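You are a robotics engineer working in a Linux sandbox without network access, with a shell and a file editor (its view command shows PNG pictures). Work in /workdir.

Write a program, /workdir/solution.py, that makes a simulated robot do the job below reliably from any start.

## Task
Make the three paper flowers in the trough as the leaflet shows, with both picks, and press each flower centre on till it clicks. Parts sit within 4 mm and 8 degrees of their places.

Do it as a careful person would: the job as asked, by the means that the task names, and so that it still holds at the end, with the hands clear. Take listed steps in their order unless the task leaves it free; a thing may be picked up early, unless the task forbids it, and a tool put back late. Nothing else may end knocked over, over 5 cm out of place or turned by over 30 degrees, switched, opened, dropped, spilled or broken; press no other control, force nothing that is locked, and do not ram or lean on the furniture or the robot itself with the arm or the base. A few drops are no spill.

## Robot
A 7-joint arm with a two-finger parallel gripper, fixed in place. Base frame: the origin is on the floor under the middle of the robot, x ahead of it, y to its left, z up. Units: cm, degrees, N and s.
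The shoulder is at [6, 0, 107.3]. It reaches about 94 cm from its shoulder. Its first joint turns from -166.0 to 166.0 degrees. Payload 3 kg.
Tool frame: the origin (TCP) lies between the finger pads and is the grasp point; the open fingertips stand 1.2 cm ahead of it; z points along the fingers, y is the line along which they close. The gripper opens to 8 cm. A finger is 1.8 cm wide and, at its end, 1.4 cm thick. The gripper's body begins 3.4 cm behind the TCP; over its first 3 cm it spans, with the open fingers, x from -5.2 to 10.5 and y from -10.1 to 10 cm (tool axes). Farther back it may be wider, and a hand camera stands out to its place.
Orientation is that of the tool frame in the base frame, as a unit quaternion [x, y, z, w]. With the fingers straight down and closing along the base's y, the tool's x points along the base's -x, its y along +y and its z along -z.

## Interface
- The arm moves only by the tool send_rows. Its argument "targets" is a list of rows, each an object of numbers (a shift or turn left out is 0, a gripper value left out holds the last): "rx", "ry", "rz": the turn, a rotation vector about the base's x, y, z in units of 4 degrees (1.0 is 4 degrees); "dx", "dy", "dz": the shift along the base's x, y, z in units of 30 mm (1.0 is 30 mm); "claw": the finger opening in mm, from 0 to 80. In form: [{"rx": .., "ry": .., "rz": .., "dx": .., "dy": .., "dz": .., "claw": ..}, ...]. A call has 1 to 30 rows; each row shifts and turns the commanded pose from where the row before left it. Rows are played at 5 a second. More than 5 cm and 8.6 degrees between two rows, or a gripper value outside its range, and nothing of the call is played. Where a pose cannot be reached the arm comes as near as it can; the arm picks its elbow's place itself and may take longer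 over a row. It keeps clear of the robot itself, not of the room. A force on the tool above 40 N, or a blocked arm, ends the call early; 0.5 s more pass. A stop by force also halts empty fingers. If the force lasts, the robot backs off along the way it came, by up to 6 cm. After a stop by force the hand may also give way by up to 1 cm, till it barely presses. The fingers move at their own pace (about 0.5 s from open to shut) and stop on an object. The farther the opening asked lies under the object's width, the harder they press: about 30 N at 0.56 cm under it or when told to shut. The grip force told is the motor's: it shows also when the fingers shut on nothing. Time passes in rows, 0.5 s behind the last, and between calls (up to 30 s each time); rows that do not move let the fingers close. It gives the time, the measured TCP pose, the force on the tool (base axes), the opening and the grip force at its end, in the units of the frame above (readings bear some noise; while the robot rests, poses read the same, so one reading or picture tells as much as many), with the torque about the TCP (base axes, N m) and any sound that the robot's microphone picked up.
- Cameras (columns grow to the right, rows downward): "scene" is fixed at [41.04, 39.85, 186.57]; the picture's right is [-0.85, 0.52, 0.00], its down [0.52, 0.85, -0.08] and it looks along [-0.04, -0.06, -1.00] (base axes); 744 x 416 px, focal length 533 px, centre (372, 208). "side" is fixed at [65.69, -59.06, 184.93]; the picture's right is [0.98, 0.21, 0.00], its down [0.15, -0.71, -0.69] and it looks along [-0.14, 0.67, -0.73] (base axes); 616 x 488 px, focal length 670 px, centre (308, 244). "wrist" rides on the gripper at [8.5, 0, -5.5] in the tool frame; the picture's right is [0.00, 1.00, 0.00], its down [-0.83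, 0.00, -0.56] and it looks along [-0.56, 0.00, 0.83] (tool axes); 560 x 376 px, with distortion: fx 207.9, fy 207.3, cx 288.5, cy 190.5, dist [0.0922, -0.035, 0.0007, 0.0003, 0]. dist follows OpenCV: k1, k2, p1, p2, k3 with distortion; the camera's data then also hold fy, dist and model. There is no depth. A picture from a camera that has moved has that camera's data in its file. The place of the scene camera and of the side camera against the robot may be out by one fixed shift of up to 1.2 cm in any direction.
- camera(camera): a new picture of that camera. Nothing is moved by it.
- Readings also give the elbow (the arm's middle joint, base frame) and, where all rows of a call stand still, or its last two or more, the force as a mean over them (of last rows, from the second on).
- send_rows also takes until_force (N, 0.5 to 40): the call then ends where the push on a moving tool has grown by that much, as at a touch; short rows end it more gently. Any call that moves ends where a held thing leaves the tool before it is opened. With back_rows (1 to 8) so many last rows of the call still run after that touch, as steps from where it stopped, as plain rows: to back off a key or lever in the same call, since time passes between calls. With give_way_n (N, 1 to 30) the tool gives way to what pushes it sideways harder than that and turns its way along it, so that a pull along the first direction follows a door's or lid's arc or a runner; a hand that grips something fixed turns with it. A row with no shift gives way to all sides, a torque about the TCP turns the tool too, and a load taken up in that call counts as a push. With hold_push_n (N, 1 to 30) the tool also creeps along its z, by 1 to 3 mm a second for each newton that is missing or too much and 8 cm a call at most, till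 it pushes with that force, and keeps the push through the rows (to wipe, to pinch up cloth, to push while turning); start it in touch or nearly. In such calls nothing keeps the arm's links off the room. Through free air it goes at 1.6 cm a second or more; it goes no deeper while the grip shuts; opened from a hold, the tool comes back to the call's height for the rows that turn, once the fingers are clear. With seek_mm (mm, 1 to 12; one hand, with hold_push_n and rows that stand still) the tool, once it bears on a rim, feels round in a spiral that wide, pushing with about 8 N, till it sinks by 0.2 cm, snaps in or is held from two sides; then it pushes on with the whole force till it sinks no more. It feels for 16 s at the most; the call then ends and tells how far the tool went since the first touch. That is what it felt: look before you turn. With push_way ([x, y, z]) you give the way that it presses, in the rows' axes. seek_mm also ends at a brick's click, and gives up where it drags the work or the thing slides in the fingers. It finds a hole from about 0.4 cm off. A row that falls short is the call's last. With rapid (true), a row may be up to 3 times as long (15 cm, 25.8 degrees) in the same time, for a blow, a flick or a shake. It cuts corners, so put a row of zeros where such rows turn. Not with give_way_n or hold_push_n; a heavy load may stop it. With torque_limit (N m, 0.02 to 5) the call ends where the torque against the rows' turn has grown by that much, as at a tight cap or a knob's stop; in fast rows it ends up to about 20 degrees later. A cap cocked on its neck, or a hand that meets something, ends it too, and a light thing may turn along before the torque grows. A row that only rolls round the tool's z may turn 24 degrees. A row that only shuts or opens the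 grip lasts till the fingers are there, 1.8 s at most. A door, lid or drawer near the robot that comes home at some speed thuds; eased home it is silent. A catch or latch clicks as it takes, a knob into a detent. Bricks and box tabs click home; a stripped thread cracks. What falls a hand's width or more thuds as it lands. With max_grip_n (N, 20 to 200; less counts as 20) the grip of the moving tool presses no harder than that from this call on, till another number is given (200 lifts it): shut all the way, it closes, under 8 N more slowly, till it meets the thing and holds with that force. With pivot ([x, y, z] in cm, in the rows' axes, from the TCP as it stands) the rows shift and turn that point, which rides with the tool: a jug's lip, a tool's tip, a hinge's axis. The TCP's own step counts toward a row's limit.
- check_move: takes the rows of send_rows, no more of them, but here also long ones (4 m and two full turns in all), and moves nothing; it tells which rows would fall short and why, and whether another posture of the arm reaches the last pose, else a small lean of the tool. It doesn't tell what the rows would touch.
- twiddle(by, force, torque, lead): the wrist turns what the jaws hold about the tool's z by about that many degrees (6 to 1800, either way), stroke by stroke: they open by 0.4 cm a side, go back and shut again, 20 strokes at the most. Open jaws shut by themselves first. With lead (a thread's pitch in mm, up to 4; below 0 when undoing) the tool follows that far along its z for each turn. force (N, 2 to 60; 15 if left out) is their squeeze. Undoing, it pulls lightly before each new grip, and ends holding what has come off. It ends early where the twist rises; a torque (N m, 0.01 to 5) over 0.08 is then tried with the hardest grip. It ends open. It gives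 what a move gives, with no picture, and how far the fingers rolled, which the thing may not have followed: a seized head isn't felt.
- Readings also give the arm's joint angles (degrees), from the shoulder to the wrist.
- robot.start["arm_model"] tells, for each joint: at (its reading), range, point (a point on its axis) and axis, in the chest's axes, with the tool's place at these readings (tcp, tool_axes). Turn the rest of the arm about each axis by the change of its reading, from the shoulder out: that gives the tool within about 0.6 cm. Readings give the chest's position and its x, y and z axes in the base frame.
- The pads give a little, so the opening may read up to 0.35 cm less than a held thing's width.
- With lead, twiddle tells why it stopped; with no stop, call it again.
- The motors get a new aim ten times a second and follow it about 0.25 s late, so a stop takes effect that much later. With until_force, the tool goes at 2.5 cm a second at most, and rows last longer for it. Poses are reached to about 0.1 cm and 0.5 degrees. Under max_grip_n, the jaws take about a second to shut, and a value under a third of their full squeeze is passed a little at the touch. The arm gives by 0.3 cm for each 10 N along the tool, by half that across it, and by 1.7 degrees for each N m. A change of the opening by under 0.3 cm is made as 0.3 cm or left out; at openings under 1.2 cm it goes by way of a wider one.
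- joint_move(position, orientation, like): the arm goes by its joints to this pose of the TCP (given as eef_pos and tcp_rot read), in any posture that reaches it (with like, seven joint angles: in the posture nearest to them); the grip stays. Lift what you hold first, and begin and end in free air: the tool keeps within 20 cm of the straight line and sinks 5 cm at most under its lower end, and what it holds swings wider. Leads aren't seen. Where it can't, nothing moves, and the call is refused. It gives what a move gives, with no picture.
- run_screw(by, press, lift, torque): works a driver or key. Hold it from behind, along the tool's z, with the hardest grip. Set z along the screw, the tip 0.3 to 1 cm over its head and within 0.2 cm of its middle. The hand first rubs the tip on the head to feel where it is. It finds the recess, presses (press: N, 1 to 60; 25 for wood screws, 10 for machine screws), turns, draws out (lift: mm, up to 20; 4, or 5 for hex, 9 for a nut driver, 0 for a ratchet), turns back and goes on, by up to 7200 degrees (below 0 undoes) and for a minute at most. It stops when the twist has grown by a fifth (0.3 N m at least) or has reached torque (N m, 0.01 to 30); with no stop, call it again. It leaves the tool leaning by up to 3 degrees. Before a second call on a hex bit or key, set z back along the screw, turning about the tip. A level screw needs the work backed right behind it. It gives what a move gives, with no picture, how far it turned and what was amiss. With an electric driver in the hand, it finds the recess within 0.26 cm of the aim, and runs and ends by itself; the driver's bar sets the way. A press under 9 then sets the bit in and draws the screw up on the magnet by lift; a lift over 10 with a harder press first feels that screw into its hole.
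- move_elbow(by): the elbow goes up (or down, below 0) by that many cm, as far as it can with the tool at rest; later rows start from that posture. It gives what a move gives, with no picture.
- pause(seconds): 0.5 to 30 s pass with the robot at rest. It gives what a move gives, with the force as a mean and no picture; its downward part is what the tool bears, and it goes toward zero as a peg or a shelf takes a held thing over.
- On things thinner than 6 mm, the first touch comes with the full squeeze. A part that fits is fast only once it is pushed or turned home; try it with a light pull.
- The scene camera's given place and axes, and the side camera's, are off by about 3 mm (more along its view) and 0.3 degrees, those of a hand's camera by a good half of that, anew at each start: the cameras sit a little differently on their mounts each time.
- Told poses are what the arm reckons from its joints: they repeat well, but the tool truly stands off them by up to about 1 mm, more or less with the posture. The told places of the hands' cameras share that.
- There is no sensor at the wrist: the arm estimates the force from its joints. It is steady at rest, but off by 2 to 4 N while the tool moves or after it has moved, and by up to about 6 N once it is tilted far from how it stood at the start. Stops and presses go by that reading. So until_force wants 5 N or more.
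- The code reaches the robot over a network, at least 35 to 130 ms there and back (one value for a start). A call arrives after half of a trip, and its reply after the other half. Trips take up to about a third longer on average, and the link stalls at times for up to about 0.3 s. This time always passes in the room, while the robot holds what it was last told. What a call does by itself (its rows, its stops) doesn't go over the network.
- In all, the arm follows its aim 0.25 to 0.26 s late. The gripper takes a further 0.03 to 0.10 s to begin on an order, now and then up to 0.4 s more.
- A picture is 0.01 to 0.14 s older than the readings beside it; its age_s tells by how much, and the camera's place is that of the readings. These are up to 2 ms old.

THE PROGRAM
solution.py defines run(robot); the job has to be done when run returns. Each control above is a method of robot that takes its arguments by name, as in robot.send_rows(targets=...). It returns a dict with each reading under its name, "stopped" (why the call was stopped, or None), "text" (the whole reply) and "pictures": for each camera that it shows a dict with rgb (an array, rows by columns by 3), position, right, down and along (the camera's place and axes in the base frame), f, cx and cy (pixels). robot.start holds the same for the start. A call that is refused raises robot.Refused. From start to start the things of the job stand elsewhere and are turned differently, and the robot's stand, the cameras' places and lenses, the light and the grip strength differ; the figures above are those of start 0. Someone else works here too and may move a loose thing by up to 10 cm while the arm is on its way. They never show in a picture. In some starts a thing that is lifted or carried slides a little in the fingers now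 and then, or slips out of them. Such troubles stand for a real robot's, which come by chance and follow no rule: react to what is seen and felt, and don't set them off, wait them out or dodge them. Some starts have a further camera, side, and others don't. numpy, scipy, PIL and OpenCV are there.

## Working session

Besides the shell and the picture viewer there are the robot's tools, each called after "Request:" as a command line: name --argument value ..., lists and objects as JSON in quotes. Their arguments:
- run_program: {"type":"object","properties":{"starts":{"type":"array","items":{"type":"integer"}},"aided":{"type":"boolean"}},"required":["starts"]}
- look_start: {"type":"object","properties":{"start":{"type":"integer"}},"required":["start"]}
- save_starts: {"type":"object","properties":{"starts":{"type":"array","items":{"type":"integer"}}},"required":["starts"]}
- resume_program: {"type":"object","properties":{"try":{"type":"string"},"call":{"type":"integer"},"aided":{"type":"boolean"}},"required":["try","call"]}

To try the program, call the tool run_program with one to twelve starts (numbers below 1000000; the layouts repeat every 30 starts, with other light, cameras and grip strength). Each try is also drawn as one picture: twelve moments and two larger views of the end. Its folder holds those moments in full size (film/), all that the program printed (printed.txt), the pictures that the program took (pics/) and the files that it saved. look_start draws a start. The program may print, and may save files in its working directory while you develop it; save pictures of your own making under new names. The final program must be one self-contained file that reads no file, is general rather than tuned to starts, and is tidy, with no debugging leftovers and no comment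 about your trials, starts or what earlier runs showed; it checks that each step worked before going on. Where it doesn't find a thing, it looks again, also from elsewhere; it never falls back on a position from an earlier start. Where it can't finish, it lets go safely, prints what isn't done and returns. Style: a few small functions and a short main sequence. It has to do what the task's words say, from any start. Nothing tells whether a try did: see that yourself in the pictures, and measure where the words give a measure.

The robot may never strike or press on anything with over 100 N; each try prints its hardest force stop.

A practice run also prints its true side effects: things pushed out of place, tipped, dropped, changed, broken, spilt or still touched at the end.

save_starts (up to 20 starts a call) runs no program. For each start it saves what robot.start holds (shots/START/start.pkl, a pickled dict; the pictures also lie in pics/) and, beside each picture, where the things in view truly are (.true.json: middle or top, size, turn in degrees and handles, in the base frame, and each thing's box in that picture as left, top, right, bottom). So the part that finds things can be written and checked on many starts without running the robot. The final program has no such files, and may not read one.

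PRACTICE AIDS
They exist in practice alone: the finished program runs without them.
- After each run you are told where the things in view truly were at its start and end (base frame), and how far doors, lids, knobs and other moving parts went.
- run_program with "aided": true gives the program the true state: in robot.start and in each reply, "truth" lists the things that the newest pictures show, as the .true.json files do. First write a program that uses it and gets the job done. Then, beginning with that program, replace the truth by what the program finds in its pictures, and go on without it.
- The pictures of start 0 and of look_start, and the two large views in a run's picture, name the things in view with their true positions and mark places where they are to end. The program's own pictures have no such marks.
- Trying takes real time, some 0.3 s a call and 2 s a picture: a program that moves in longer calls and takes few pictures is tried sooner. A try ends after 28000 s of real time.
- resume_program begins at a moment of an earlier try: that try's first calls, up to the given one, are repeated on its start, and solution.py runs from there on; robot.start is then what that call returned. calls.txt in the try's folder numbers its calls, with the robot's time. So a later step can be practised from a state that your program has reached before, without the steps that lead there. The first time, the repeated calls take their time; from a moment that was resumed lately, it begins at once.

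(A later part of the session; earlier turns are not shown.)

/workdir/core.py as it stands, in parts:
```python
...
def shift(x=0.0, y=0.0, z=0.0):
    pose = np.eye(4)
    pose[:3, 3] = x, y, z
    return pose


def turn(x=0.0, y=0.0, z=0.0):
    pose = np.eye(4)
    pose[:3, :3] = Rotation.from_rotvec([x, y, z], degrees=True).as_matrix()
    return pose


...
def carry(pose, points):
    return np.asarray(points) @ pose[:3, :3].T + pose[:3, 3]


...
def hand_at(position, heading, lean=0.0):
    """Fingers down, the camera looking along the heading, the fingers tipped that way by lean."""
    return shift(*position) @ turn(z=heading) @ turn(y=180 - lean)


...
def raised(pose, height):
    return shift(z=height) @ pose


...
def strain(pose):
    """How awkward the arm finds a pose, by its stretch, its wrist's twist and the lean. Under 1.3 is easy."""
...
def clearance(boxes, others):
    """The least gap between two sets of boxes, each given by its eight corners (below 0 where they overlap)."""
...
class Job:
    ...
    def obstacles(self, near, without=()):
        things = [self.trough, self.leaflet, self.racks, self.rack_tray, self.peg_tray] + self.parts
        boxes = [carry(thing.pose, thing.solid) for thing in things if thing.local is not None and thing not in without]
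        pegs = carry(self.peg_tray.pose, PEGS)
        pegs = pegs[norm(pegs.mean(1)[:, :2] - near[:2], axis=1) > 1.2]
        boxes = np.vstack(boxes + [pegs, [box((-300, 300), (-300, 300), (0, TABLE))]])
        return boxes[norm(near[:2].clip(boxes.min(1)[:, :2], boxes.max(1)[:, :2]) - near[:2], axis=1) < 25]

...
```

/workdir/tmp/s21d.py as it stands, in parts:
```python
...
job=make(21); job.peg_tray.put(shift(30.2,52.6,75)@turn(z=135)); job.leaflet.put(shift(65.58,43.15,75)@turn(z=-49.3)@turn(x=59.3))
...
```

```bash
cd /workdir; ls shots/21 shots/21/pics runs/034_start21/film; ls runs/034_start21 | tail -22; python3 - <<'E'
import cv2, glob
ims=[cv2.imread(f) for f in sorted(glob.glob('shots/21/pics/*.png')) if 'wrist' not in f]
print([i.shape for i in ims])
out=[cv2.resize(i,None,fx=1.6,fy=1.6,interpolation=cv2.INTER_CUBIC) for i in ims]
w=max(o.shape[1] for o in out)
import numpy as np
cv2.imwrite('tmp/v.png',np.vstack([np.pad(o,((0,0),(0,w-o.shape[1]),(0,0))) for o in out]))
E
```

```text
runs/034_start21/film:
00_0s.png
01_35s.png
02_61s.png
03_101s.png
04_148s.png
05_210s.png
06_263s.png
07_365s.png
08_503s.png
09_655s.png
10_732s.png
11_837s.png

shots/21:
pics
start.pkl

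shots/21/pics:
000_scene.json
000_scene.png
000_scene.true.json
000_side.json
000_side.png
000_side.true.json
000_wrist.json
000_wrist.png
000_wrist.true.json
d162_found_brown_centre.jpg
d162_found_cream_centre.jpg
d162_found_yellow_centre.jpg
d164_close_yellow_centre.jpg
d166_found_brown_centre.jpg
d166_found_cream_centre.jpg
d166_found_yellow_centre.jpg
d168_close_yellow_centre.jpg
d170_found_brown_centre.jpg
d170_found_cream_centre.jpg
d170_found_yellow_centre.jpg
d172_close_yellow_centre.jpg
d174_found_brown_centre.jpg
d174_found_cream_centre.jpg
d174_found_yellow_centre.jpg
d176_close_yellow_centre.jpg
film
film.png
log.txt
pics
printed.txt
solution.py
[(416, 744, 3), (488, 616, 3)]
```

View /workdir/tmp/v.png

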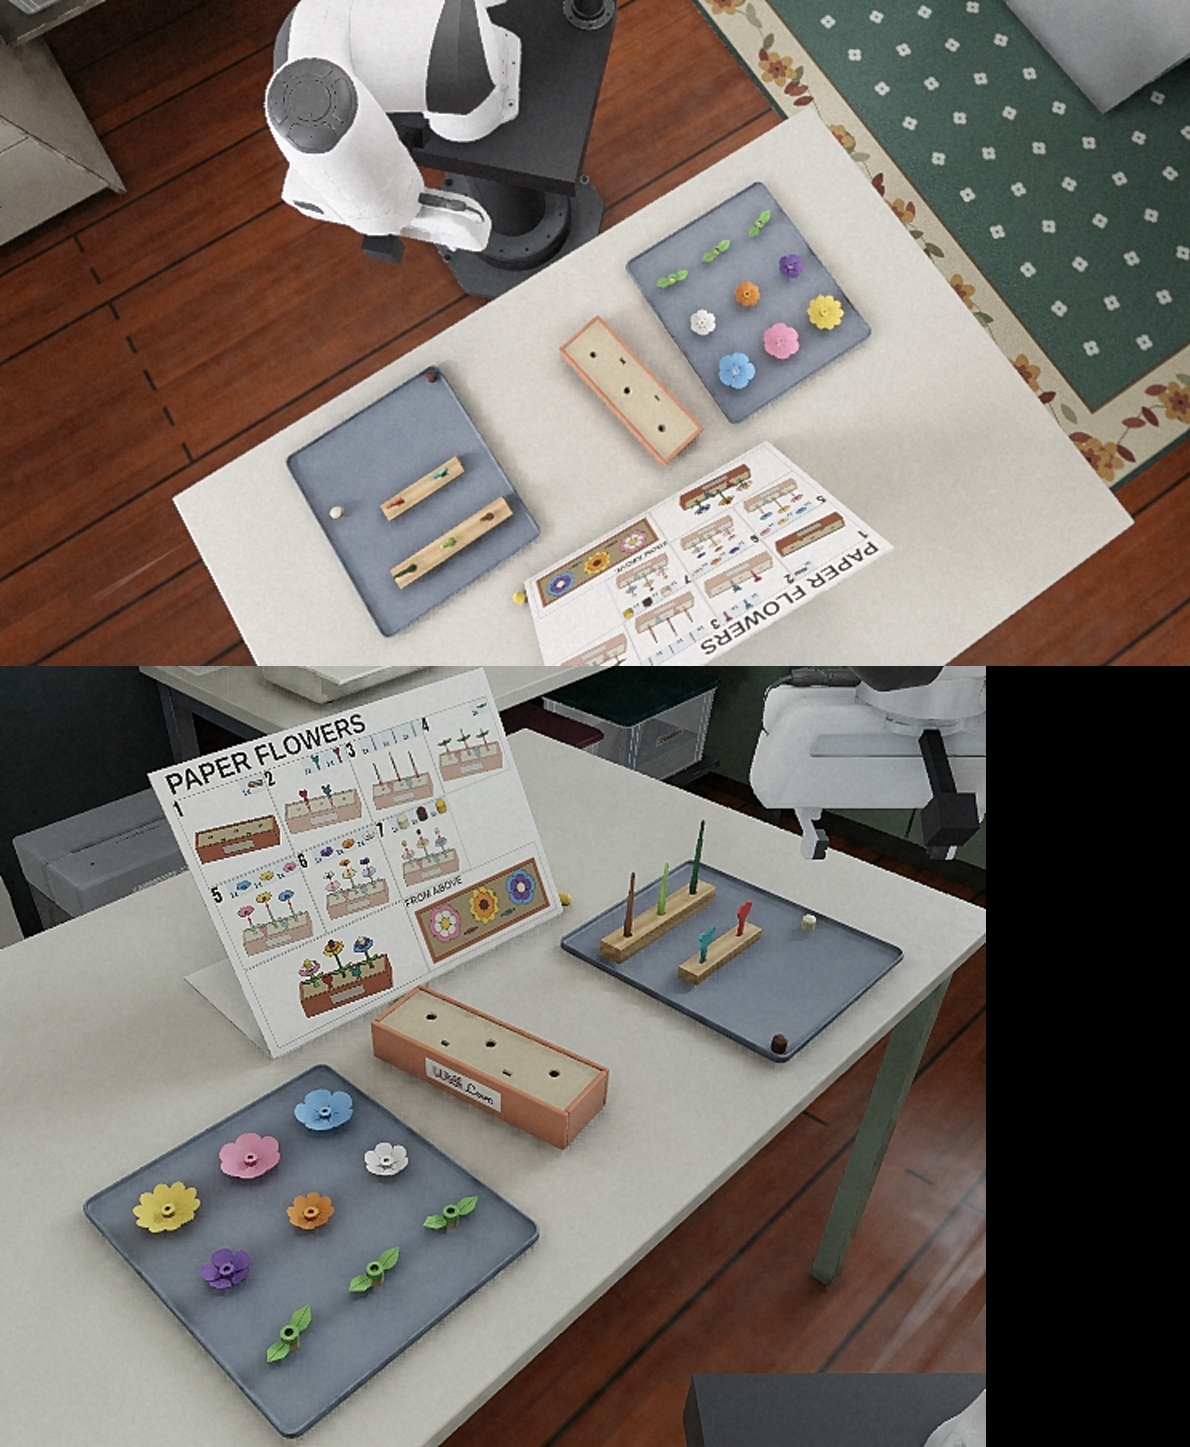

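```bash
cd /workdir; cat > tmp/s21e.py <<'E'
exec(open('tmp/s21d.py').read().split('res=[]')[0])
res=[]
ob=job.obstacles(s[:3,3],[c])
for heading in range(0,360,10):
  for lean in (0,12,22,30,-25,-35,-43,-50):
   for roll in (0,15,-15,25,-25):
    for y in (0,.6,-.6):
        h=hand_at(top,heading,lean)@turn(roll)@shift(-0.92*np.sign(lean),y,-1.15)
        st=max(strain(h),strain(raised(h,15)))
        if st>25: continue
        sw=np.vstack([carry(raised(h,z),body) for z in (0,2,4,7)])
        per=[round(clearance(np.array([carry(raised(h,z),b) for z in (0,2,4,7)]),ob),1) for b in body]
        res.append((min(per),round(st,1),heading,lean,roll,y,per))
for r in sorted(res,key=lambda r:-r[0])[:25]: print(*r[:-1],np.array(r[-1]))
E
python3 tmp/s21e.py
```

```text
racks [71.4  8.7 75. ] 136.0 trough [49.  37.5 75. ] [  5.7 -21.    0.8]
-0.6 8.1 230 -50 0 0.6 [ 1.  -0.4  2.  -0.6  0.5  1.9  0.3  1.4  3.1  2.6]
-0.6 8.0 240 -50 -15 0.6 [ 0.8 -0.6  1.5 -0.6  1.8  1.  -0.5  2.1  3.7  1.4]
-0.7 7.6 210 -50 15 0.6 [ 1.2 -0.2  1.8 -0.6  0.6  0.8 -0.7  1.6  3.2  1.2]
-0.7 7.4 220 -50 0 0.6 [ 1.2 -0.2  2.  -0.7  2.   2.7  0.3  1.7  3.4  2.6]
-0.7 8.2 220 -50 15 0.6 [ 1.2 -0.2  1.8 -0.6 -0.7  0.6 -0.7  0.8  2.5  1.2]
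-0.7 8.7 250 -50 -15 0.6 [ 0.6 -0.7  1.5 -0.5  0.4  1.  -0.5  2.1  3.8  1.4]
-0.8 7.2 210 -43 15 0 [ 0.6 -0.8  1.6 -0.8  0.6  1.4  0.1  0.2  1.7  2.6]
-0.8 7.6 210 -50 15 0 [ 0.6 -0.8  1.5 -0.5  0.7  0.9 -0.6  1.6  3.3  1.3]
-0.8 7.4 220 -50 0 0 [ 0.6 -0.8  1.4 -0.7  1.9  2.7  0.3  1.7  3.4  2.6]
-0.8 8.2 220 -50 15 0 [ 0.6 -0.8  1.8 -0.5 -0.6  0.8 -0.6  1.   2.7  1.3]
-0.8 7.8 240 -43 -15 0.6 [ 0.7 -0.7  1.3 -0.8  1.3  1.5  0.2  0.5  2.2  2.8]
-0.8 8.5 250 -43 -15 0.6 [ 0.5 -0.8  1.3 -0.7 -0.1  1.3  0.2  0.6  2.3  2.8]
-0.9 7.2 210 -43 15 0.6 [ 1.2 -0.2  1.9 -0.9  0.6  1.3  0.   0.8  1.7  2.5]
-0.9 7.1 220 -43 0 0.6 [ 1.2 -0.2  2.  -0.9  1.4  2.7  1.1  0.1  1.8  4.2]
-0.9 7.8 230 -43 0 0.6 [ 1.  -0.4  1.9 -0.9  0.   1.3  1.1 -0.3  1.5  4.2]
-0.9 7.4 230 -50 -15 0.6 [ 0.7 -0.6  1.1 -0.9  0.9  1.9 -0.1  1.6  3.3  1.4]
-0.9 8.1 250 -43 -25 0.6 [ 0.4 -0.9  0.8 -0.7  0.7  0.2 -0.4  1.2  2.9  1.5]
-1.0 11.5 20 12 -25 -0.6 [-0.1  0.8 -1.   1.6 -0.8 -0.3 -1.   0.8  2.4  1.9]
-1.0 6.8 210 -50 0 0.6 [ 0.9 -0.5  1.4 -1.   0.5  1.6 -0.4  1.5  3.2  2.6]
-1.0 7.1 220 -43 0 0 [ 0.6 -0.8  1.4 -1.   1.4  2.7  1.1  0.1  1.8  4.2]
-1.0 7.9 220 -43 15 0 [ 0.6 -0.8  1.8 -0.8 -1.   0.2  0.1 -0.1  1.1  2.6]
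-1.0 7.7 230 -43 0 0 [ 0.4 -1.   1.3 -0.8  0.1  1.4  1.1 -0.2  1.6  4.2]
-1.0 8.0 230 -50 0 0 [ 0.4 -1.   1.4 -0.5  0.6  2.   0.3  1.5  3.2  2.6]
-1.0 7.6 240 -50 -25 0.6 [ 0.5 -0.9  0.7 -0.9  0.6  0.8 -1.   1.8  3.5  0.3]
-1.0 8.2 250 -50 -25 0.6 [ 0.5 -0.8  1.1 -0.5  0.6 -0.  -1.   2.7  4.3  0.3]
```

Request:
run_program --starts '[91,93,107,108,118,119,68,84,87,66,62,104]' --aided true

```text
start 91: the program ran to its end; ended at 889 s after 702 calls; force stops 0; side effects: none; picture: runs/039_start91/film.png
truly, at the start (base frame, cm): flower trough middle [48.9, 38.7, 77.4], turned -129.0 degrees; short stem middle [74.4, 27.8, 79.9], turned -41.0 degrees; leaf pair middle [25.1, 51.4, 76.7], turned -49.0 degrees; large petal ring middle [29.6, 70.3, 76.9], turned -39.0 degrees; small petal ring middle [30.5, 58.0, 76.8], turned -39.0 degrees; long stem middle [79.3, 23.5, 81.4], turned -41.0 degrees; leaf pair middle [18.5, 56.8, 76.7], turned -34.0 degrees; large petal ring middle [23.0, 75.7, 76.9], turned -39.0 degrees; small petal ring middle [23.9, 63.4, 76.8], turned -39.0 degrees; medium stem middle [69.6, 32.0, 80.6], turned -41.0 degrees; leaf pair middle [12.0, 62.1, 76.7], turned -19.0 degrees; large petal ring middle [36.3, 64.9, 76.9], turned -39.0 degrees; small petal ring middle [17.4, 68.7, 76.8], turned -39.0 degrees; heart pick middle [71.1, 18.7, 78.3], turned -41.0 degrees; butterfly pick middle [65.5, 23.6, 78.3], turned -41.0 degrees; flower centre middle [80.3, 14.2, 76.3], turned 88.0 degrees
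truly, at the end (base frame, cm): flower trough middle [48.9, 38.7, 77.4], turned -129.0 degrees; short stem middle [54.1, 44.1, 81.5], turned -25.0 degrees; leaf pair middle [54.0, 44.1, 81.5], turned -109.0 degrees; large petal ring middle [54.1, 44.1, 83.9], turned -68.0 degrees; small petal ring middle [54.1, 44.1, 84.7], turned -70.0 degrees; long stem middle [49.3, 38.3, 83.0], turned -28.0 degrees; leaf pair middle [49.4, 38.3, 81.5], turned -109.0 degrees; large petal ring middle [49.3, 38.3, 86.9], turned -91.0 degrees; small petal ring middle [49.3, 38.3, 87.7], turned -38.0 degrees; medium stem middle [44.6, 32.5, 82.2], turned -40.0 degrees; leaf pair middle [44.6, 32.5, 81.5], turned -111.0 degrees; large petal ring middle [44.6, 32.4, 85.4], turned -130.0 degrees; small petal ring middle [44.7, 32.4, 86.2], turned -57.0 degrees; heart pick middle [49.7, 42.8, 79.9], turned 51.0 degrees; butterfly pick middle [44.9, 37.0, 79.9], turned 51.0 degrees; flower centre middle [54.1, 44.1, 85.9], turned 119.0 degrees
calls 702 pics 184 cpu 65 done 17

start 93: the program ran to its end; ended at 1364 s after 1041 calls; force stops 0; side effects: none; picture: runs/039_start93/film.png
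truly, at the start (base frame, cm): flower trough middle [53.8, 40.3, 77.4], turned 171.0 degrees; short stem middle [77.0, 22.0, 79.9], turned -46.0 degrees; leaf pair middle [31.0, 46.7, 76.7], turned -55.0 degrees; large petal ring middle [37.5, 65.0, 76.9], turned -45.0 degrees; small petal ring middle [37.0, 52.7, 76.8], turned -45.0 degrees; long stem middle [81.5, 17.3, 81.4], turned -46.0 degrees; leaf pair middle [25.0, 52.7, 76.7], turned -40.0 degrees; large petal ring middle [31.5, 71.1, 76.9], turned -45.0 degrees; small petal ring middle [31.1, 58.7, 76.8], turned -45.0 degrees; medium stem middle [72.5, 26.6, 80.6], turned -46.0 degrees; leaf pair middle [19.1, 58.8, 76.7], turned -25.0 degrees; large petal ring middle [43.5, 58.9, 76.9], turned -45.0 degrees; small petal ring middle [25.2, 64.7, 76.8], turned -45.0 degrees; heart pick middle [73.0, 13.2, 78.3], turned -46.0 degrees; butterfly pick middle [67.7, 18.6, 78.3], turned -46.0 degrees; flower centre middle [90.7, 12.0, 75.8], turned -64.0 degrees
truly, at the end (base frame, cm): flower trough middle [53.8, 40.3, 77.4], turned 171.0 degrees; short stem middle [61.1, 38.6, 81.5], turned -69.0 degrees; leaf pair middle [53.7, 39.7, 81.5], turned -167.0 degrees; large petal ring middle [61.1, 38.5, 83.9], turned -129.0 degrees; small petal ring middle [61.1, 38.5, 84.7], turned -129.0 degrees; long stem middle [53.7, 39.7, 83.0], turned -8.0 degrees; leaf pair middle [61.1, 38.5, 81.5], turned 10.0 degrees; large petal ring middle [53.7, 39.8, 86.9], turned -81.0 degrees; small petal ring middle [53.7, 39.8, 87.7], turned -53.0 degrees; medium stem middle [46.3, 40.9, 82.2], turned 2.0 degrees; leaf pair middle [46.3, 40.9, 81.5], turned -171.0 degrees; large petal ring middle [46.4, 40.9, 85.4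], turned -47.0 degrees; small petal ring middle [46.3, 40.9, 86.2], turned -46.0 degrees; heart pick middle [57.8, 41.7, 79.9], turned -9.0 degrees; butterfly pick middle [50.4, 42.9, 79.9], turned -9.0 degrees; flower centre middle [61.1, 38.6, 85.9], turned 157.0 degrees
Trying again: the purple ring is not in its place
Trying again: the purple ring was not found
Trying again: the yellow centre is no longer where it was
Trying again: the cream centre is no longer where it was
calls 1041 pics 271 cpu 101 done 17

start 107: the program ran to its end; ended at 911 s after 728 calls; force stops 0; side effects: none; picture: runs/039_start107/film.png
truly, at the start (base frame, cm): flower trough middle [49.1, 50.6, 77.4], turned -126.0 degrees; short stem middle [77.0, 32.3, 79.9], turned -42.0 degrees; leaf pair middle [28.9, 53.3, 76.7], turned -58.0 degrees; large petal ring middle [36.1, 71.3, 76.9], turned -48.0 degrees; small petal ring middle [35.2, 59.0, 76.8], turned -48.0 degrees; long stem middle [81.9, 28.0, 81.4], turned -42.0 degrees; leaf pair middle [23.2, 59.5, 76.7], turned -43.0 degrees; large petal ring middle [30.4, 77.6, 76.9], turned -48.0 degrees; small petal ring middle [29.5, 65.3, 76.8], turned -48.0 degrees; medium stem middle [72.1, 36.6, 80.6], turned -42.0 degrees; leaf pair middle [17.5, 65.8, 76.7], turned -28.0 degrees; large petal ring middle [41.9, 65.0, 76.9], turned -48.0 degrees; small petal ring middle [23.8, 71.5, 76.8], turned -48.0 degrees; heart pick middle [73.6, 23.2, 78.3], turned -42.0 degrees; butterfly pick middle [68.0, 28.2, 78.3], turned -42.0 degrees; flower centre middle [61.1, 20.5, 76.3], turned -137.0 degrees
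truly, at the end (base frame, cm): flower trough middle [49.1, 50.6, 77.4], turned -126.0 degrees; short stem middle [54.0, 56.3, 81.5], turned -25.0 degrees; leaf pair middle [54.0, 56.3, 81.5], turned -106.0 degrees; large petal ring middle [54.0, 56.3, 83.9], turned -67.0 degrees; small petal ring middle [54.0, 56.3, 84.7], turned -66.0 degrees; long stem middle [49.6, 50.2, 83.0], turned 13.0 degrees; leaf pair middle [49.6, 50.2, 81.5], turned -106.0 degrees; large petal ring middle [49.7, 50.2, 86.9], turned -90.0 degrees; small petal ring middle [49.6, 50.3, 87.7], turned -80.0 degrees; medium stem middle [45.2, 44.2, 82.2], turned -36.0 degrees; leaf pair middle [45.2, 44.2, 81.5], turned -105.0 degrees; large petal ring middle [45.2, 44.1, 85.4], turned -126.0 degrees; small petal ring middle [45.2, 44.2, 86.2], turned -55.0 degrees; heart pick middle [49.7, 54.8, 79.9], turned 54.0 degrees; butterfly pick middle [45.3, 48.7, 79.9], turned 54.0 degrees; flower centre middle [54.0, 56.3, 85.9], turned -149.0 degrees
calls 728 pics 187 cpu 66 done 17

start 108: the program ran to its end; ended at 702 s after 517 calls; force stops 0; side effects: none; picture: runs/039_start108/film.png
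truly, at the start (base frame, cm): flower trough middle [46.8, 42.1, 77.4], turned -124.0 degrees; short stem middle [78.0, 30.3, 79.9], turned -43.0 degrees; leaf pair middle [26.8, 59.4, 76.7], turned -55.0 degrees; large petal ring middle [33.1, 77.8, 76.9], turned -45.0 degrees; small petal ring middle [32.8, 65.4, 76.8], turned -45.0 degrees; long stem middle [82.7, 25.9, 81.4], turned -43.0 degrees; leaf pair middle [20.8, 65.4, 76.7], turned -40.0 degrees; large petal ring middle [27.1, 83.8, 76.9], turned -45.0 degrees; small petal ring middle [26.8, 71.4, 76.8], turned -45.0 degrees; medium stem middle [73.2, 34.8, 80.6], turned -43.0 degrees; leaf pair middle [14.8, 71.4, 76.7], turned -25.0 degrees; large petal ring middle [39.2, 71.7, 76.9], turned -45.0 degrees; small petal ring middle [20.8, 77.4, 76.8], turned -45.0 degrees; heart pick middle [74.3, 21.4, 78.3], turned -43.0 degrees; butterfly pick middle [68.9, 26.5, 78.3], turned -43.0 degrees; flower centre middle [63.9, 11.9, 76.3], turned 104.0 degrees
truly, at the end (base frame, cm): flower trough middle [46.8, 42.1, 77.4], turned -124.0 degrees; short stem middle [51.4, 48.0, 81.5], turned -27.0 degrees; leaf pair middle [51.5, 48.0, 81.5], turned -103.0 degrees; large petal ring middle [51.4, 48.0, 83.9], turned -65.0 degrees; small petal ring middle [32.9, 65.2, 76.8], turned -45.0 degrees; long stem middle [47.3, 41.8, 83.0], turned 11.0 degrees; leaf pair middle [47.3, 41.8, 81.5], turned -103.0 degrees; large petal ring middle [27.3, 83.6, 76.9], turned -100.0 degrees; small petal ring middle [26.9, 71.2, 76.8], turned -45.0 degrees; medium stem middle [43.1, 35.6, 82.2], turned -38.0 degrees; leaf pair middle [43.0, 35.6, 81.5], turned -104.0 degrees; large petal ring middle [39.3, 71.5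, 76.9], turned -45.0 degrees; small petal ring middle [20.9, 77.2, 76.8], turned -45.0 degrees; heart pick middle [47.2, 46.3, 79.9], turned 56.0 degrees; butterfly pick middle [43.0, 40.1, 79.9], turned 56.0 degrees; flower centre middle [63.9, 11.9, 76.3], turned 104.0 degrees
Trying again: the green leaves did not go in
Trying again: a pose is out of reach
Trying again: a pose is out of reach
Trying again: a pose is out of reach
Trying again: a pose is out of reach
Not done (the yellow ring could not be set): yellow ring, blue ring, white ring, orange ring, purple ring, yellow centre, brown centre, cream centre
calls 517 pics 115 cpu 25 done 9

start 118: the program ran to its end; ended at 600 s after 481 calls; force stops 0; side effects: none; picture: runs/039_start118/film.png
truly, at the start (base frame, cm): flower trough middle [56.7, 24.7, 77.4], turned 52.0 degrees; short stem middle [81.6, 13.0, 79.9], turned -49.0 degrees; leaf pair middle [36.1, 33.0, 76.7], turned -55.0 degrees; large petal ring middle [42.3, 51.4, 76.9], turned -45.0 degrees; small petal ring middle [42.1, 39.0, 76.8], turned -45.0 degrees; long stem middle [85.9, 8.1, 81.4], turned -49.0 degrees; leaf pair middle [30.0, 38.9, 76.7], turned -40.0 degrees; large petal ring middle [36.2, 57.4, 76.9], turned -45.0 degrees; small petal ring middle [36.0, 45.0, 76.8], turned -45.0 degrees; medium stem middle [77.3, 17.9, 80.6], turned -49.0 degrees; leaf pair middle [24.0, 44.9, 76.7], turned -25.0 degrees; large petal ring middle [48.4, 45.4, 76.9], turned -45.0 degrees; small petal ring middle [30.0, 50.9, 76.8], turned -45.0 degrees; heart pick middle [77.2, 4.4, 78.3], turned -49.0 degrees; butterfly pick middle [72.2, 10.0, 78.3], turned -49.0 degrees; flower centre middle [86.6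, 2.4, 76.3], turned -65.0 degrees
truly, at the end (base frame, cm): flower trough middle [56.7, 24.7, 77.4], turned 52.0 degrees; short stem middle [51.5, 19.2, 81.5], turned -53.0 degrees; leaf pair middle [60.9, 31.0, 81.5], turned -109.0 degrees; large petal ring middle [51.5, 19.3, 83.9], turned -69.0 degrees; small petal ring middle [51.6, 19.3, 84.7], turned -67.0 degrees; long stem middle [56.2, 25.1, 83.0], turned -12.0 degrees; leaf pair middle [51.5, 19.2, 81.5], turned -109.0 degrees; large petal ring middle [56.2, 25.2, 86.9], turned -92.0 degrees; small petal ring middle [36.0, 43.6, 76.2], turned -43.0 degrees; medium stem middle [60.9, 31.0, 82.2], turned -24.0 degrees; leaf pair middle [56.2, 25.2, 81.5], turned -108.0 degrees; large petal ring middle [60.9, 30.9, 85.4], turned -89.0 degrees; small petal ring middle [30.0, 50.9, 76.8], turned -45.0 degrees; heart pick middle [55.9, 20.5, 79.9], turned 52.0 degrees; butterfly pick middle [60.6, 26.4, 79.9], turned 52.0 degrees; flower centre middle [86.6, 2.4, 76.3], turned -65.0 degrees
Trying again: the orange ring did not go on
Trying again: no room to place the orange ring
Trying again: no room to place the orange ring
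Trying again: no room to place the orange ring
Trying again: no room to place the orange ring
Trying again: no room to place the orange ring
Trying again: no room to place the orange ring
Trying again: no room to place the orange ring
Trying again: no room to place the orange ring
Not done (the orange ring could not be set): orange ring, purple ring, yellow centre, brown centre, cream centre
calls 481 pics 134 cpu 28 done 12

start 119: the program ran to its end; ended at 157 s after 119 calls; force stops 0; side effects: none; picture: runs/039_start119/film.png
truly, at the start (base frame, cm): flower trough middle [64.3, 34.2, 77.4], turned -177.0 degrees; short stem middle [89.7, 20.1, 79.9], turned -46.0 degrees; leaf pair middle [41.7, 41.3, 76.7], turned -59.0 degrees; large petal ring middle [49.4, 59.1, 76.9], turned -49.0 degrees; small petal ring middle [48.1, 46.8, 76.8], turned -49.0 degrees; long stem middle [94.2, 15.5, 81.4], turned -46.0 degrees; leaf pair middle [36.2, 47.7, 76.7], turned -44.0 degrees; large petal ring middle [43.9, 65.6, 76.9], turned -49.0 degrees; small petal ring middle [42.6, 53.3, 76.8], turned -49.0 degrees; medium stem middle [85.3, 24.8, 80.6], turned -46.0 degrees; leaf pair middle [30.6, 54.2, 76.7], turned -29.0 degrees; large petal ring middle [55.0, 52.6, 76.9], turned -49.0 degrees; small petal ring middle [37.1, 59.7, 76.8], turned -49.0 degrees; heart pick middle [85.7, 11.4, 78.3], turned -46.0 degrees; butterfly pick middle [80.5, 16.8, 78.3], turned -46.0 degrees; flower centre middle [77.9, 11.2, 76.3], turned 66.0 degrees
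truly, at the end (base frame, cm): flower trough middle [64.3, 34.2, 77.4], turned -177.0 degrees; short stem middle [89.8, 20.1, 79.9], turned -46.0 degrees; leaf pair middle [41.7, 41.3, 76.7], turned -59.0 degrees; large petal ring middle [49.4, 59.1, 76.9], turned -49.0 degrees; small petal ring middle [48.1, 46.8, 76.8], turned -49.0 degrees; long stem middle [94.2, 15.4, 81.4], turned -46.0 degrees; leaf pair middle [36.2, 47.7, 76.7], turned -44.0 degrees; large petal ring middle [43.9, 65.6, 76.9], turned -49.0 degrees; small petal ring middle [42.6, 53.3, 76.8], turned -49.0 degrees; medium stem middle [85.3, 24.8, 80.6], turned -46.0 degrees; leaf pair middle [30.6, 54.2, 76.7], turned -29.0 degrees; large petal ring middle [55.0, 52.6, 76.9], turned -49.0 degrees; small petal ring middle [37.1, 59.7, 76.8], turned -49.0 degrees; heart pick middle [67.9, 36.4, 79.9], turned 3.0 degrees; butterfly pick middle [60.5, 36.1, 80.0], turned 2.0 degrees; flower centre middle [78.0, 11.2, 76.3], turned 66.0 degrees
Trying again: no room to take the dark green stem
Trying again: no room to take the dark green stem
Trying again: no room to take the dark green stem
Trying again: no room to take the dark green stem
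Trying again: no room to take the dark green stem
Trying again: no room to take the dark green stem
Trying again: no room to take the dark green stem
Trying again: no room to take the dark green stem
Trying again: no room to take the dark green stem
Not done (the dark green stem could not be set): dark green stem, light brown stem, light green stem, green leaves, green leaves, green leaves, pink ring, yellow ring, blue ring, white ring, orange ring, purple ring, yellow centre, brown centre, cream centre
calls 119 pics 39 cpu 14 done 2

start 68: the program ran to its end; ended at 1078 s after 808 calls; force stops 0; side effects: none; picture: runs/039_start68/film.png
truly, at the start (base frame, cm): flower trough middle [46.5, 32.7, 77.4], turned -154.0 degrees; short stem middle [69.2, 23.0, 79.9], turned -44.0 degrees; leaf pair middle [23.4, 43.3, 76.7], turned -61.0 degrees; large petal ring middle [31.5, 61.0, 76.9], turned -51.0 degrees; small petal ring middle [30.0, 48.7, 76.8], turned -51.0 degrees; long stem middle [73.9, 18.5, 81.4], turned -44.0 degrees; leaf pair middle [18.0, 49.8, 76.7], turned -46.0 degrees; large petal ring middle [26.1, 67.5, 76.9], turned -51.0 degrees; small petal ring middle [24.6, 55.2, 76.8], turned -51.0 degrees; medium stem middle [64.6, 27.6, 80.6], turned -44.0 degrees; leaf pair middle [12.6, 56.4, 76.7], turned -31.0 degrees; large petal ring middle [37.0, 54.3, 76.9], turned -51.0 degrees; small petal ring middle [19.2, 61.8, 76.8], turned -51.0 degrees; heart pick middle [65.5, 14.1, 78.3], turned -44.0 degrees; butterfly pick middle [60.1, 19.3, 78.3], turned -44.0 degrees; flower centre middle [75.6, 22.7, 76.3], turned -177.0 degrees
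truly, at the end (base frame, cm): flower trough middle [46.5, 32.7, 77.4], turned -154.0 degrees; short stem middle [53.5, 35.4, 81.5], turned -17.0 degrees; leaf pair middle [53.5, 35.4, 81.5], turned -132.0 degrees; large petal ring middle [53.6, 35.4, 83.9], turned -93.0 degrees; small petal ring middle [53.6, 35.5, 84.7], turned -94.0 degrees; long stem middle [46.8, 32.2, 83.0], turned -44.0 degrees; leaf pair middle [40.0, 28.9, 81.5], turned -134.0 degrees; large petal ring middle [46.8, 32.2, 86.9], turned -81.0 degrees; small petal ring middle [46.8, 32.2, 87.7], turned -108.0 degrees; medium stem middle [40.0, 28.9, 82.2], turned -19.0 degrees; leaf pair middle [46.8, 32.2, 81.5], turned -133.0 degrees; large petal ring middle [40.0, 28.9, 85.4], turned -154.0 degrees; small petal ring middle [40.1, 28.9, 86.2], turned -81.0 degrees; heart pick middle [49.1, 36.1, 79.9], turned 25.0 degrees; butterfly pick middle [42.3, 32.9, 79.9], turned 26.0 degrees; flower centre middle [53.6, 35.4, 85.9], turned -148.0 degrees
Trying again: the light green stem is not down
Trying again: the light green stem is not down
Trying again: the jaws missed the brown centre
calls 808 pics 212 cpu 88 done 17

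start 84: the program ran to its end; ended at 863 s after 763 calls; force stops 0; side effects: none; picture: runs/039_start84/film.png
truly, at the start (base frame, cm): flower trough middle [60.8, 48.8, 77.4], turned -74.0 degrees; short stem middle [83.5, 31.4, 79.9], turned -42.0 degrees; leaf pair middle [37.6, 53.0, 76.7], turned -50.0 degrees; large petal ring middle [42.4, 71.9, 76.9], turned -40.0 degrees; small petal ring middle [43.1, 59.5, 76.8], turned -40.0 degrees; long stem middle [88.3, 27.0, 81.4], turned -42.0 degrees; leaf pair middle [31.1, 58.5, 76.7], turned -35.0 degrees; large petal ring middle [35.9, 77.4, 76.9], turned -40.0 degrees; small petal ring middle [36.6, 65.0, 76.8], turned -40.0 degrees; medium stem middle [78.7, 35.8, 80.6], turned -42.0 degrees; leaf pair middle [24.6, 64.0, 76.7], turned -20.0 degrees; large petal ring middle [48.9, 66.3, 76.9], turned -40.0 degrees; small petal ring middle [30.1, 70.5, 76.8], turned -40.0 degrees; heart pick middle [80.0, 22.4, 78.3], turned -42.0 degrees; butterfly pick middle [74.5, 27.4, 78.3], turned -42.0 degrees; flower centre middle [65.7, 17.2, 76.3], turned -179.0 degrees
truly, at the end (base frame, cm): flower trough middle [60.8, 48.8, 77.4], turned -74.0 degrees; short stem middle [59.3, 56.2, 81.5], turned 15.0 degrees; leaf pair middle [61.4, 49.0, 81.5], turned -54.0 degrees; large petal ring middle [59.3, 56.2, 83.9], turned -14.0 degrees; small petal ring middle [59.3, 56.2, 84.7], turned -75.0 degrees; long stem middle [61.4, 49.0, 83.0], turned 14.0 degrees; leaf pair middle [59.3, 56.2, 81.5], turned -54.0 degrees; large petal ring middle [61.4, 48.9, 86.9], turned -38.0 degrees; small petal ring middle [61.4, 49.0, 87.7], turned -72.0 degrees; medium stem middle [63.5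, 41.7, 82.2], turned 2.0 degrees; leaf pair middle [63.5, 41.7, 81.5], turned -54.0 degrees; large petal ring middle [63.6, 41.8, 85.4], turned 0.0 degrees; small petal ring middle [63.5, 41.7, 86.2], turned -73.0 degrees; heart pick middle [57.9, 51.9, 79.9], turned -73.0 degrees; butterfly pick middle [59.9, 44.6, 79.9], turned -74.0 degrees; flower centre middle [59.3, 56.2, 85.9], turned -155.0 degrees
calls 763 pics 177 cpu 73 done 17

start 87: the program ran to its end; ended at 947 s after 734 calls; force stops 0; side effects: none; picture: runs/039_start87/film.png
truly, at the start (base frame, cm): flower trough middle [52.9, 36.3, 77.4], turned 6.0 degrees; short stem middle [81.0, 21.8, 79.9], turned -43.0 degrees; leaf pair middle [31.8, 43.1, 76.7], turned -53.0 degrees; large petal ring middle [37.5, 61.6, 76.9], turned -43.0 degrees; small petal ring middle [37.6, 49.3, 76.8], turned -43.0 degrees; long stem middle [85.7, 17.3, 81.4], turned -43.0 degrees; leaf pair middle [25.6, 48.9, 76.7], turned -38.0 degrees; large petal ring middle [31.3, 67.4, 76.9], turned -43.0 degrees; small petal ring middle [31.4, 55.1, 76.8], turned -43.0 degrees; medium stem middle [76.3, 26.2, 80.6], turned -43.0 degrees; leaf pair middle [19.4, 54.7, 76.7], turned -23.0 degrees; large petal ring middle [43.8, 55.8, 76.9], turned -43.0 degrees; small petal ring middle [25.3, 60.8, 76.8], turned -43.0 degrees; heart pick middle [77.4, 12.8, 78.3], turned -43.0 degrees; butterfly pick middle [71.9, 18.0, 78.3], turned -43.0 degrees; flower centre middle [65.9, 6.4, 76.3], turned -88.0 degrees
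truly, at the end (base frame, cm): flower trough middle [52.9, 36.3, 77.4], turned 6.0 degrees; short stem middle [45.4, 36.1, 81.5], turned 51.0 degrees; leaf pair middle [52.9, 36.9, 81.5], turned -156.0 degrees; large petal ring middle [45.4, 36.1, 83.9], turned 4.0 degrees; small petal ring middle [45.4, 36.1, 84.7], turned -175.0 degrees; long stem middle [52.9, 36.9, 83.0], turned -10.0 degrees; leaf pair middle [45.4, 36.0, 81.5], turned -152.0 degrees; large petal ring middle [52.9, 36.9, 86.9], turned -100.0 degrees; small petal ring middle [52.9, 37.0, 87.7], turned -38.0 degrees; medium stem middle [60.3, 37.7, 82.2], turned -54.0 degrees; leaf pair middle [60.3, 37.7, 81.5], turned -153.0 degrees; large petal ring middle [60.3, 37.7, 85.4], turned -141.0 degrees; small petal ring middle [60.3, 37.7, 86.2], turned -141.0 degrees; heart pick middle [49.4, 33.9, 79.9], turned 6.0 degrees; butterfly pick middle [56.9, 34.7, 79.9], turned 6.0 degrees; flower centre middle [45.4, 36.1, 85.9], turned -35.0 degrees
Trying again: the brown centre is no longer where it was
calls 734 pics 184 cpu 72 done 17

start 66: the program ran to its end; ended at 965 s after 755 calls; force stops 0; side effects: none; picture: runs/039_start66/film.png
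truly, at the start (base frame, cm): flower trough middle [45.9, 35.0, 77.4], turned -126.0 degrees; short stem middle [73.6, 26.2, 79.9], turned -45.0 degrees; leaf pair middle [26.5, 47.8, 76.7], turned -58.0 degrees; large petal ring middle [33.8, 65.9, 76.9], turned -48.0 degrees; small petal ring middle [32.8, 53.5, 76.8], turned -48.0 degrees; long stem middle [78.2, 21.6, 81.4], turned -45.0 degrees; leaf pair middle [20.8, 54.2, 76.7], turned -43.0 degrees; large petal ring middle [28.1, 72.2, 76.9], turned -48.0 degrees; small petal ring middle [27.1, 59.9, 76.8], turned -48.0 degrees; medium stem middle [69.0, 30.8, 80.6], turned -45.0 degrees; leaf pair middle [15.1, 60.5, 76.7], turned -28.0 degrees; large petal ring middle [39.6, 59.5, 76.9], turned -48.0 degrees; small petal ring middle [21.5, 66.1, 76.8], turned -48.0 degrees; heart pick middle [69.7, 17.4, 78.3], turned -45.0 degrees; butterfly pick middle [64.4, 22.7, 78.3], turned -45.0 degrees; flower centre middle [81.4, 14.9, 76.3], turned -170.0 degrees
truly, at the end (base frame, cm): flower trough middle [45.9, 35.0, 77.4], turned -126.0 degrees; short stem middle [50.8, 40.7, 81.5], turned -22.0 degrees; leaf pair middle [50.8, 40.7, 81.5], turned -107.0 degrees; large petal ring middle [50.8, 40.7, 83.9], turned -66.0 degrees; small petal ring middle [50.8, 40.7, 84.7], turned -66.0 degrees; long stem middle [46.3, 34.7, 83.0], turned -22.0 degrees; leaf pair middle [41.9, 28.7, 81.5], turned -106.0 degrees; large petal ring middle [46.3, 34.6, 86.9], turned -127.0 degrees; small petal ring middle [46.3, 34.6, 87.7], turned -84.0 degrees; medium stem middle [41.9, 28.6, 82.2], turned -37.0 degrees; leaf pair middle [46.3, 34.7, 81.5], turned -106.0 degrees; large petal ring middle [41.9, 28.5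, 85.4], turned -126.0 degrees; small petal ring middle [42.0, 28.6, 86.2], turned -54.0 degrees; heart pick middle [46.5, 39.2, 79.9], turned 54.0 degrees; butterfly pick middle [42.0, 33.2, 79.9], turned 53.0 degrees; flower centre middle [50.8, 40.7, 85.9], turned -130.0 degrees
Trying again: the green leaves is not in the hand
Trying again: the brown centre did not go in
calls 755 pics 196 cpu 75 done 17

start 62: the program ran to its end; ended at 1060 s after 849 calls; force stops 0; side effects: none; picture: runs/039_start62/film.png
truly, at the start (base frame, cm): flower trough middle [46.3, 40.2, 77.4], turned 167.0 degrees; short stem middle [73.3, 25.0, 79.9], turned -50.0 degrees; leaf pair middle [25.3, 50.4, 76.7], turned -51.0 degrees; large petal ring middle [30.5, 69.2, 76.9], turned -41.0 degrees; small petal ring middle [30.9, 56.8, 76.8], turned -41.0 degrees; long stem middle [77.5, 20.0, 81.4], turned -50.0 degrees; leaf pair middle [18.9, 56.0, 76.7], turned -36.0 degrees; large petal ring middle [24.1, 74.8, 76.9], turned -41.0 degrees; small petal ring middle [24.5, 62.4, 76.8], turned -41.0 degrees; medium stem middle [69.1, 30.0, 80.6], turned -50.0 degrees; leaf pair middle [12.5, 61.6, 76.7], turned -21.0 degrees; large petal ring middle [36.9, 63.5, 76.9], turned -41.0 degrees; small petal ring middle [18.2, 68.0, 76.8], turned -41.0 degrees; heart pick middle [68.7, 16.5, 78.3], turned -50.0 degrees; butterfly pick middle [63.9, 22.2, 78.3], turned -50.0 degrees; flower centre middle [75.1, 12.7, 76.3], turned 161.0 degrees
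truly, at the end (base frame, cm): flower trough middle [46.3, 40.2, 77.4], turned 167.0 degrees; short stem middle [53.4, 38.0, 81.5], turned -74.0 degrees; leaf pair middle [53.4, 38.0, 81.5], turned 7.0 degrees; large petal ring middle [53.5, 38.0, 83.9], turned -132.0 degrees; small petal ring middle [53.5, 38.0, 84.7], turned -13.0 degrees; long stem middle [46.1, 39.6, 83.0], turned -13.0 degrees; leaf pair middle [46.1, 39.7, 81.5], turned -172.0 degrees; large petal ring middle [46.1, 39.6, 86.9], turned -84.0 degrees; small petal ring middle [46.1, 39.6, 87.7], turned -57.0 degrees; medium stem middle [38.8, 41.3, 82.2], turned 27.0 degrees; leaf pair middle [38.8, 41.3, 81.5], turned -173.0 degrees; large petal ring middle [38.9, 41.2, 85.4], turned -49.0 degrees; small petal ring middle [38.8, 41.3, 86.2], turned -49.0 degrees; heart pick middle [50.4, 41.3, 79.9], turned -13.0 degrees; butterfly pick middle [43.1, 43.0, 79.9], turned -13.0 degrees; flower centre middle [53.4, 38.0, 85.9], turned -139.0 degrees
Trying again: the red pick did not go in
Trying again: the red pick did not go in
Trying again: the red pick did not go in
calls 849 pics 202 cpu 77 done 17

start 104: the program ran to its end; ended at 1043 s after 862 calls; force stops 0; side effects: none; picture: runs/039_start104/film.png
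truly, at the start (base frame, cm): flower trough middle [51.9, 45.1, 77.4], turned 144.0 degrees; short stem middle [77.6, 30.5, 79.9], turned -39.0 degrees; leaf pair middle [27.7, 53.0, 76.7], turned -63.0 degrees; large petal ring middle [36.4, 70.4, 76.9], turned -53.0 degrees; small petal ring middle [34.4, 58.2, 76.8], turned -53.0 degrees; long stem middle [82.7, 26.4, 81.4], turned -39.0 degrees; leaf pair middle [22.5, 59.8, 76.7], turned -48.0 degrees; large petal ring middle [31.3, 77.1, 76.9], turned -53.0 degrees; small petal ring middle [29.3, 64.9, 76.8], turned -53.0 degrees; medium stem middle [72.6, 34.6, 80.6], turned -39.0 degrees; leaf pair middle [17.4, 66.5, 76.7], turned -33.0 degrees; large petal ring middle [41.7, 63.6, 76.9], turned -53.0 degrees; small petal ring middle [24.2, 71.7, 76.8], turned -53.0 degrees; heart pick middle [74.7, 21.3, 78.3], turned -39.0 degrees; butterfly pick middle [68.9, 26.0, 78.3], turned -39.0 degrees; flower centre middle [79.3, 14.8, 76.3], turned 143.0 degrees
truly, at the end (base frame, cm): flower trough middle [51.9, 45.1, 77.4], turned 144.0 degrees; short stem middle [57.6, 40.2, 81.5], turned 21.0 degrees; leaf pair middle [57.6, 40.2, 81.5], turned -17.0 degrees; large petal ring middle [57.6, 40.2, 83.9], turned -35.0 degrees; small petal ring middle [57.7, 40.2, 84.7], turned -37.0 degrees; long stem middle [51.6, 44.6, 83.0], turned 22.0 degrees; leaf pair middle [51.6, 44.6, 81.5], turned -17.0 degrees; large petal ring middle [51.6, 44.6, 86.9], turned -70.0 degrees; small petal ring middle [51.6, 44.6, 87.7], turned -81.0 degrees; medium stem middle [45.6, 49.1, 82.2], turned -17.0 degrees; leaf pair middle [45.6, 49.0, 81.5], turned 163.0 degrees; large petal ring middle [45.6, 49.1, 85.4],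 turned 0.0 degrees; small petal ring middle [45.6, 49.0, 86.2], turned -72.0 degrees; heart pick middle [56.1, 44.5, 79.9], turned -37.0 degrees; butterfly pick middle [50.1, 49.0, 79.9], turned -36.0 degrees; flower centre middle [57.6, 40.2, 85.9], turned 138.0 degrees
Trying again: the brown centre did not go in
Trying again: the brown centre did not go in
calls 862 pics 204 cpu 82 done 17
```

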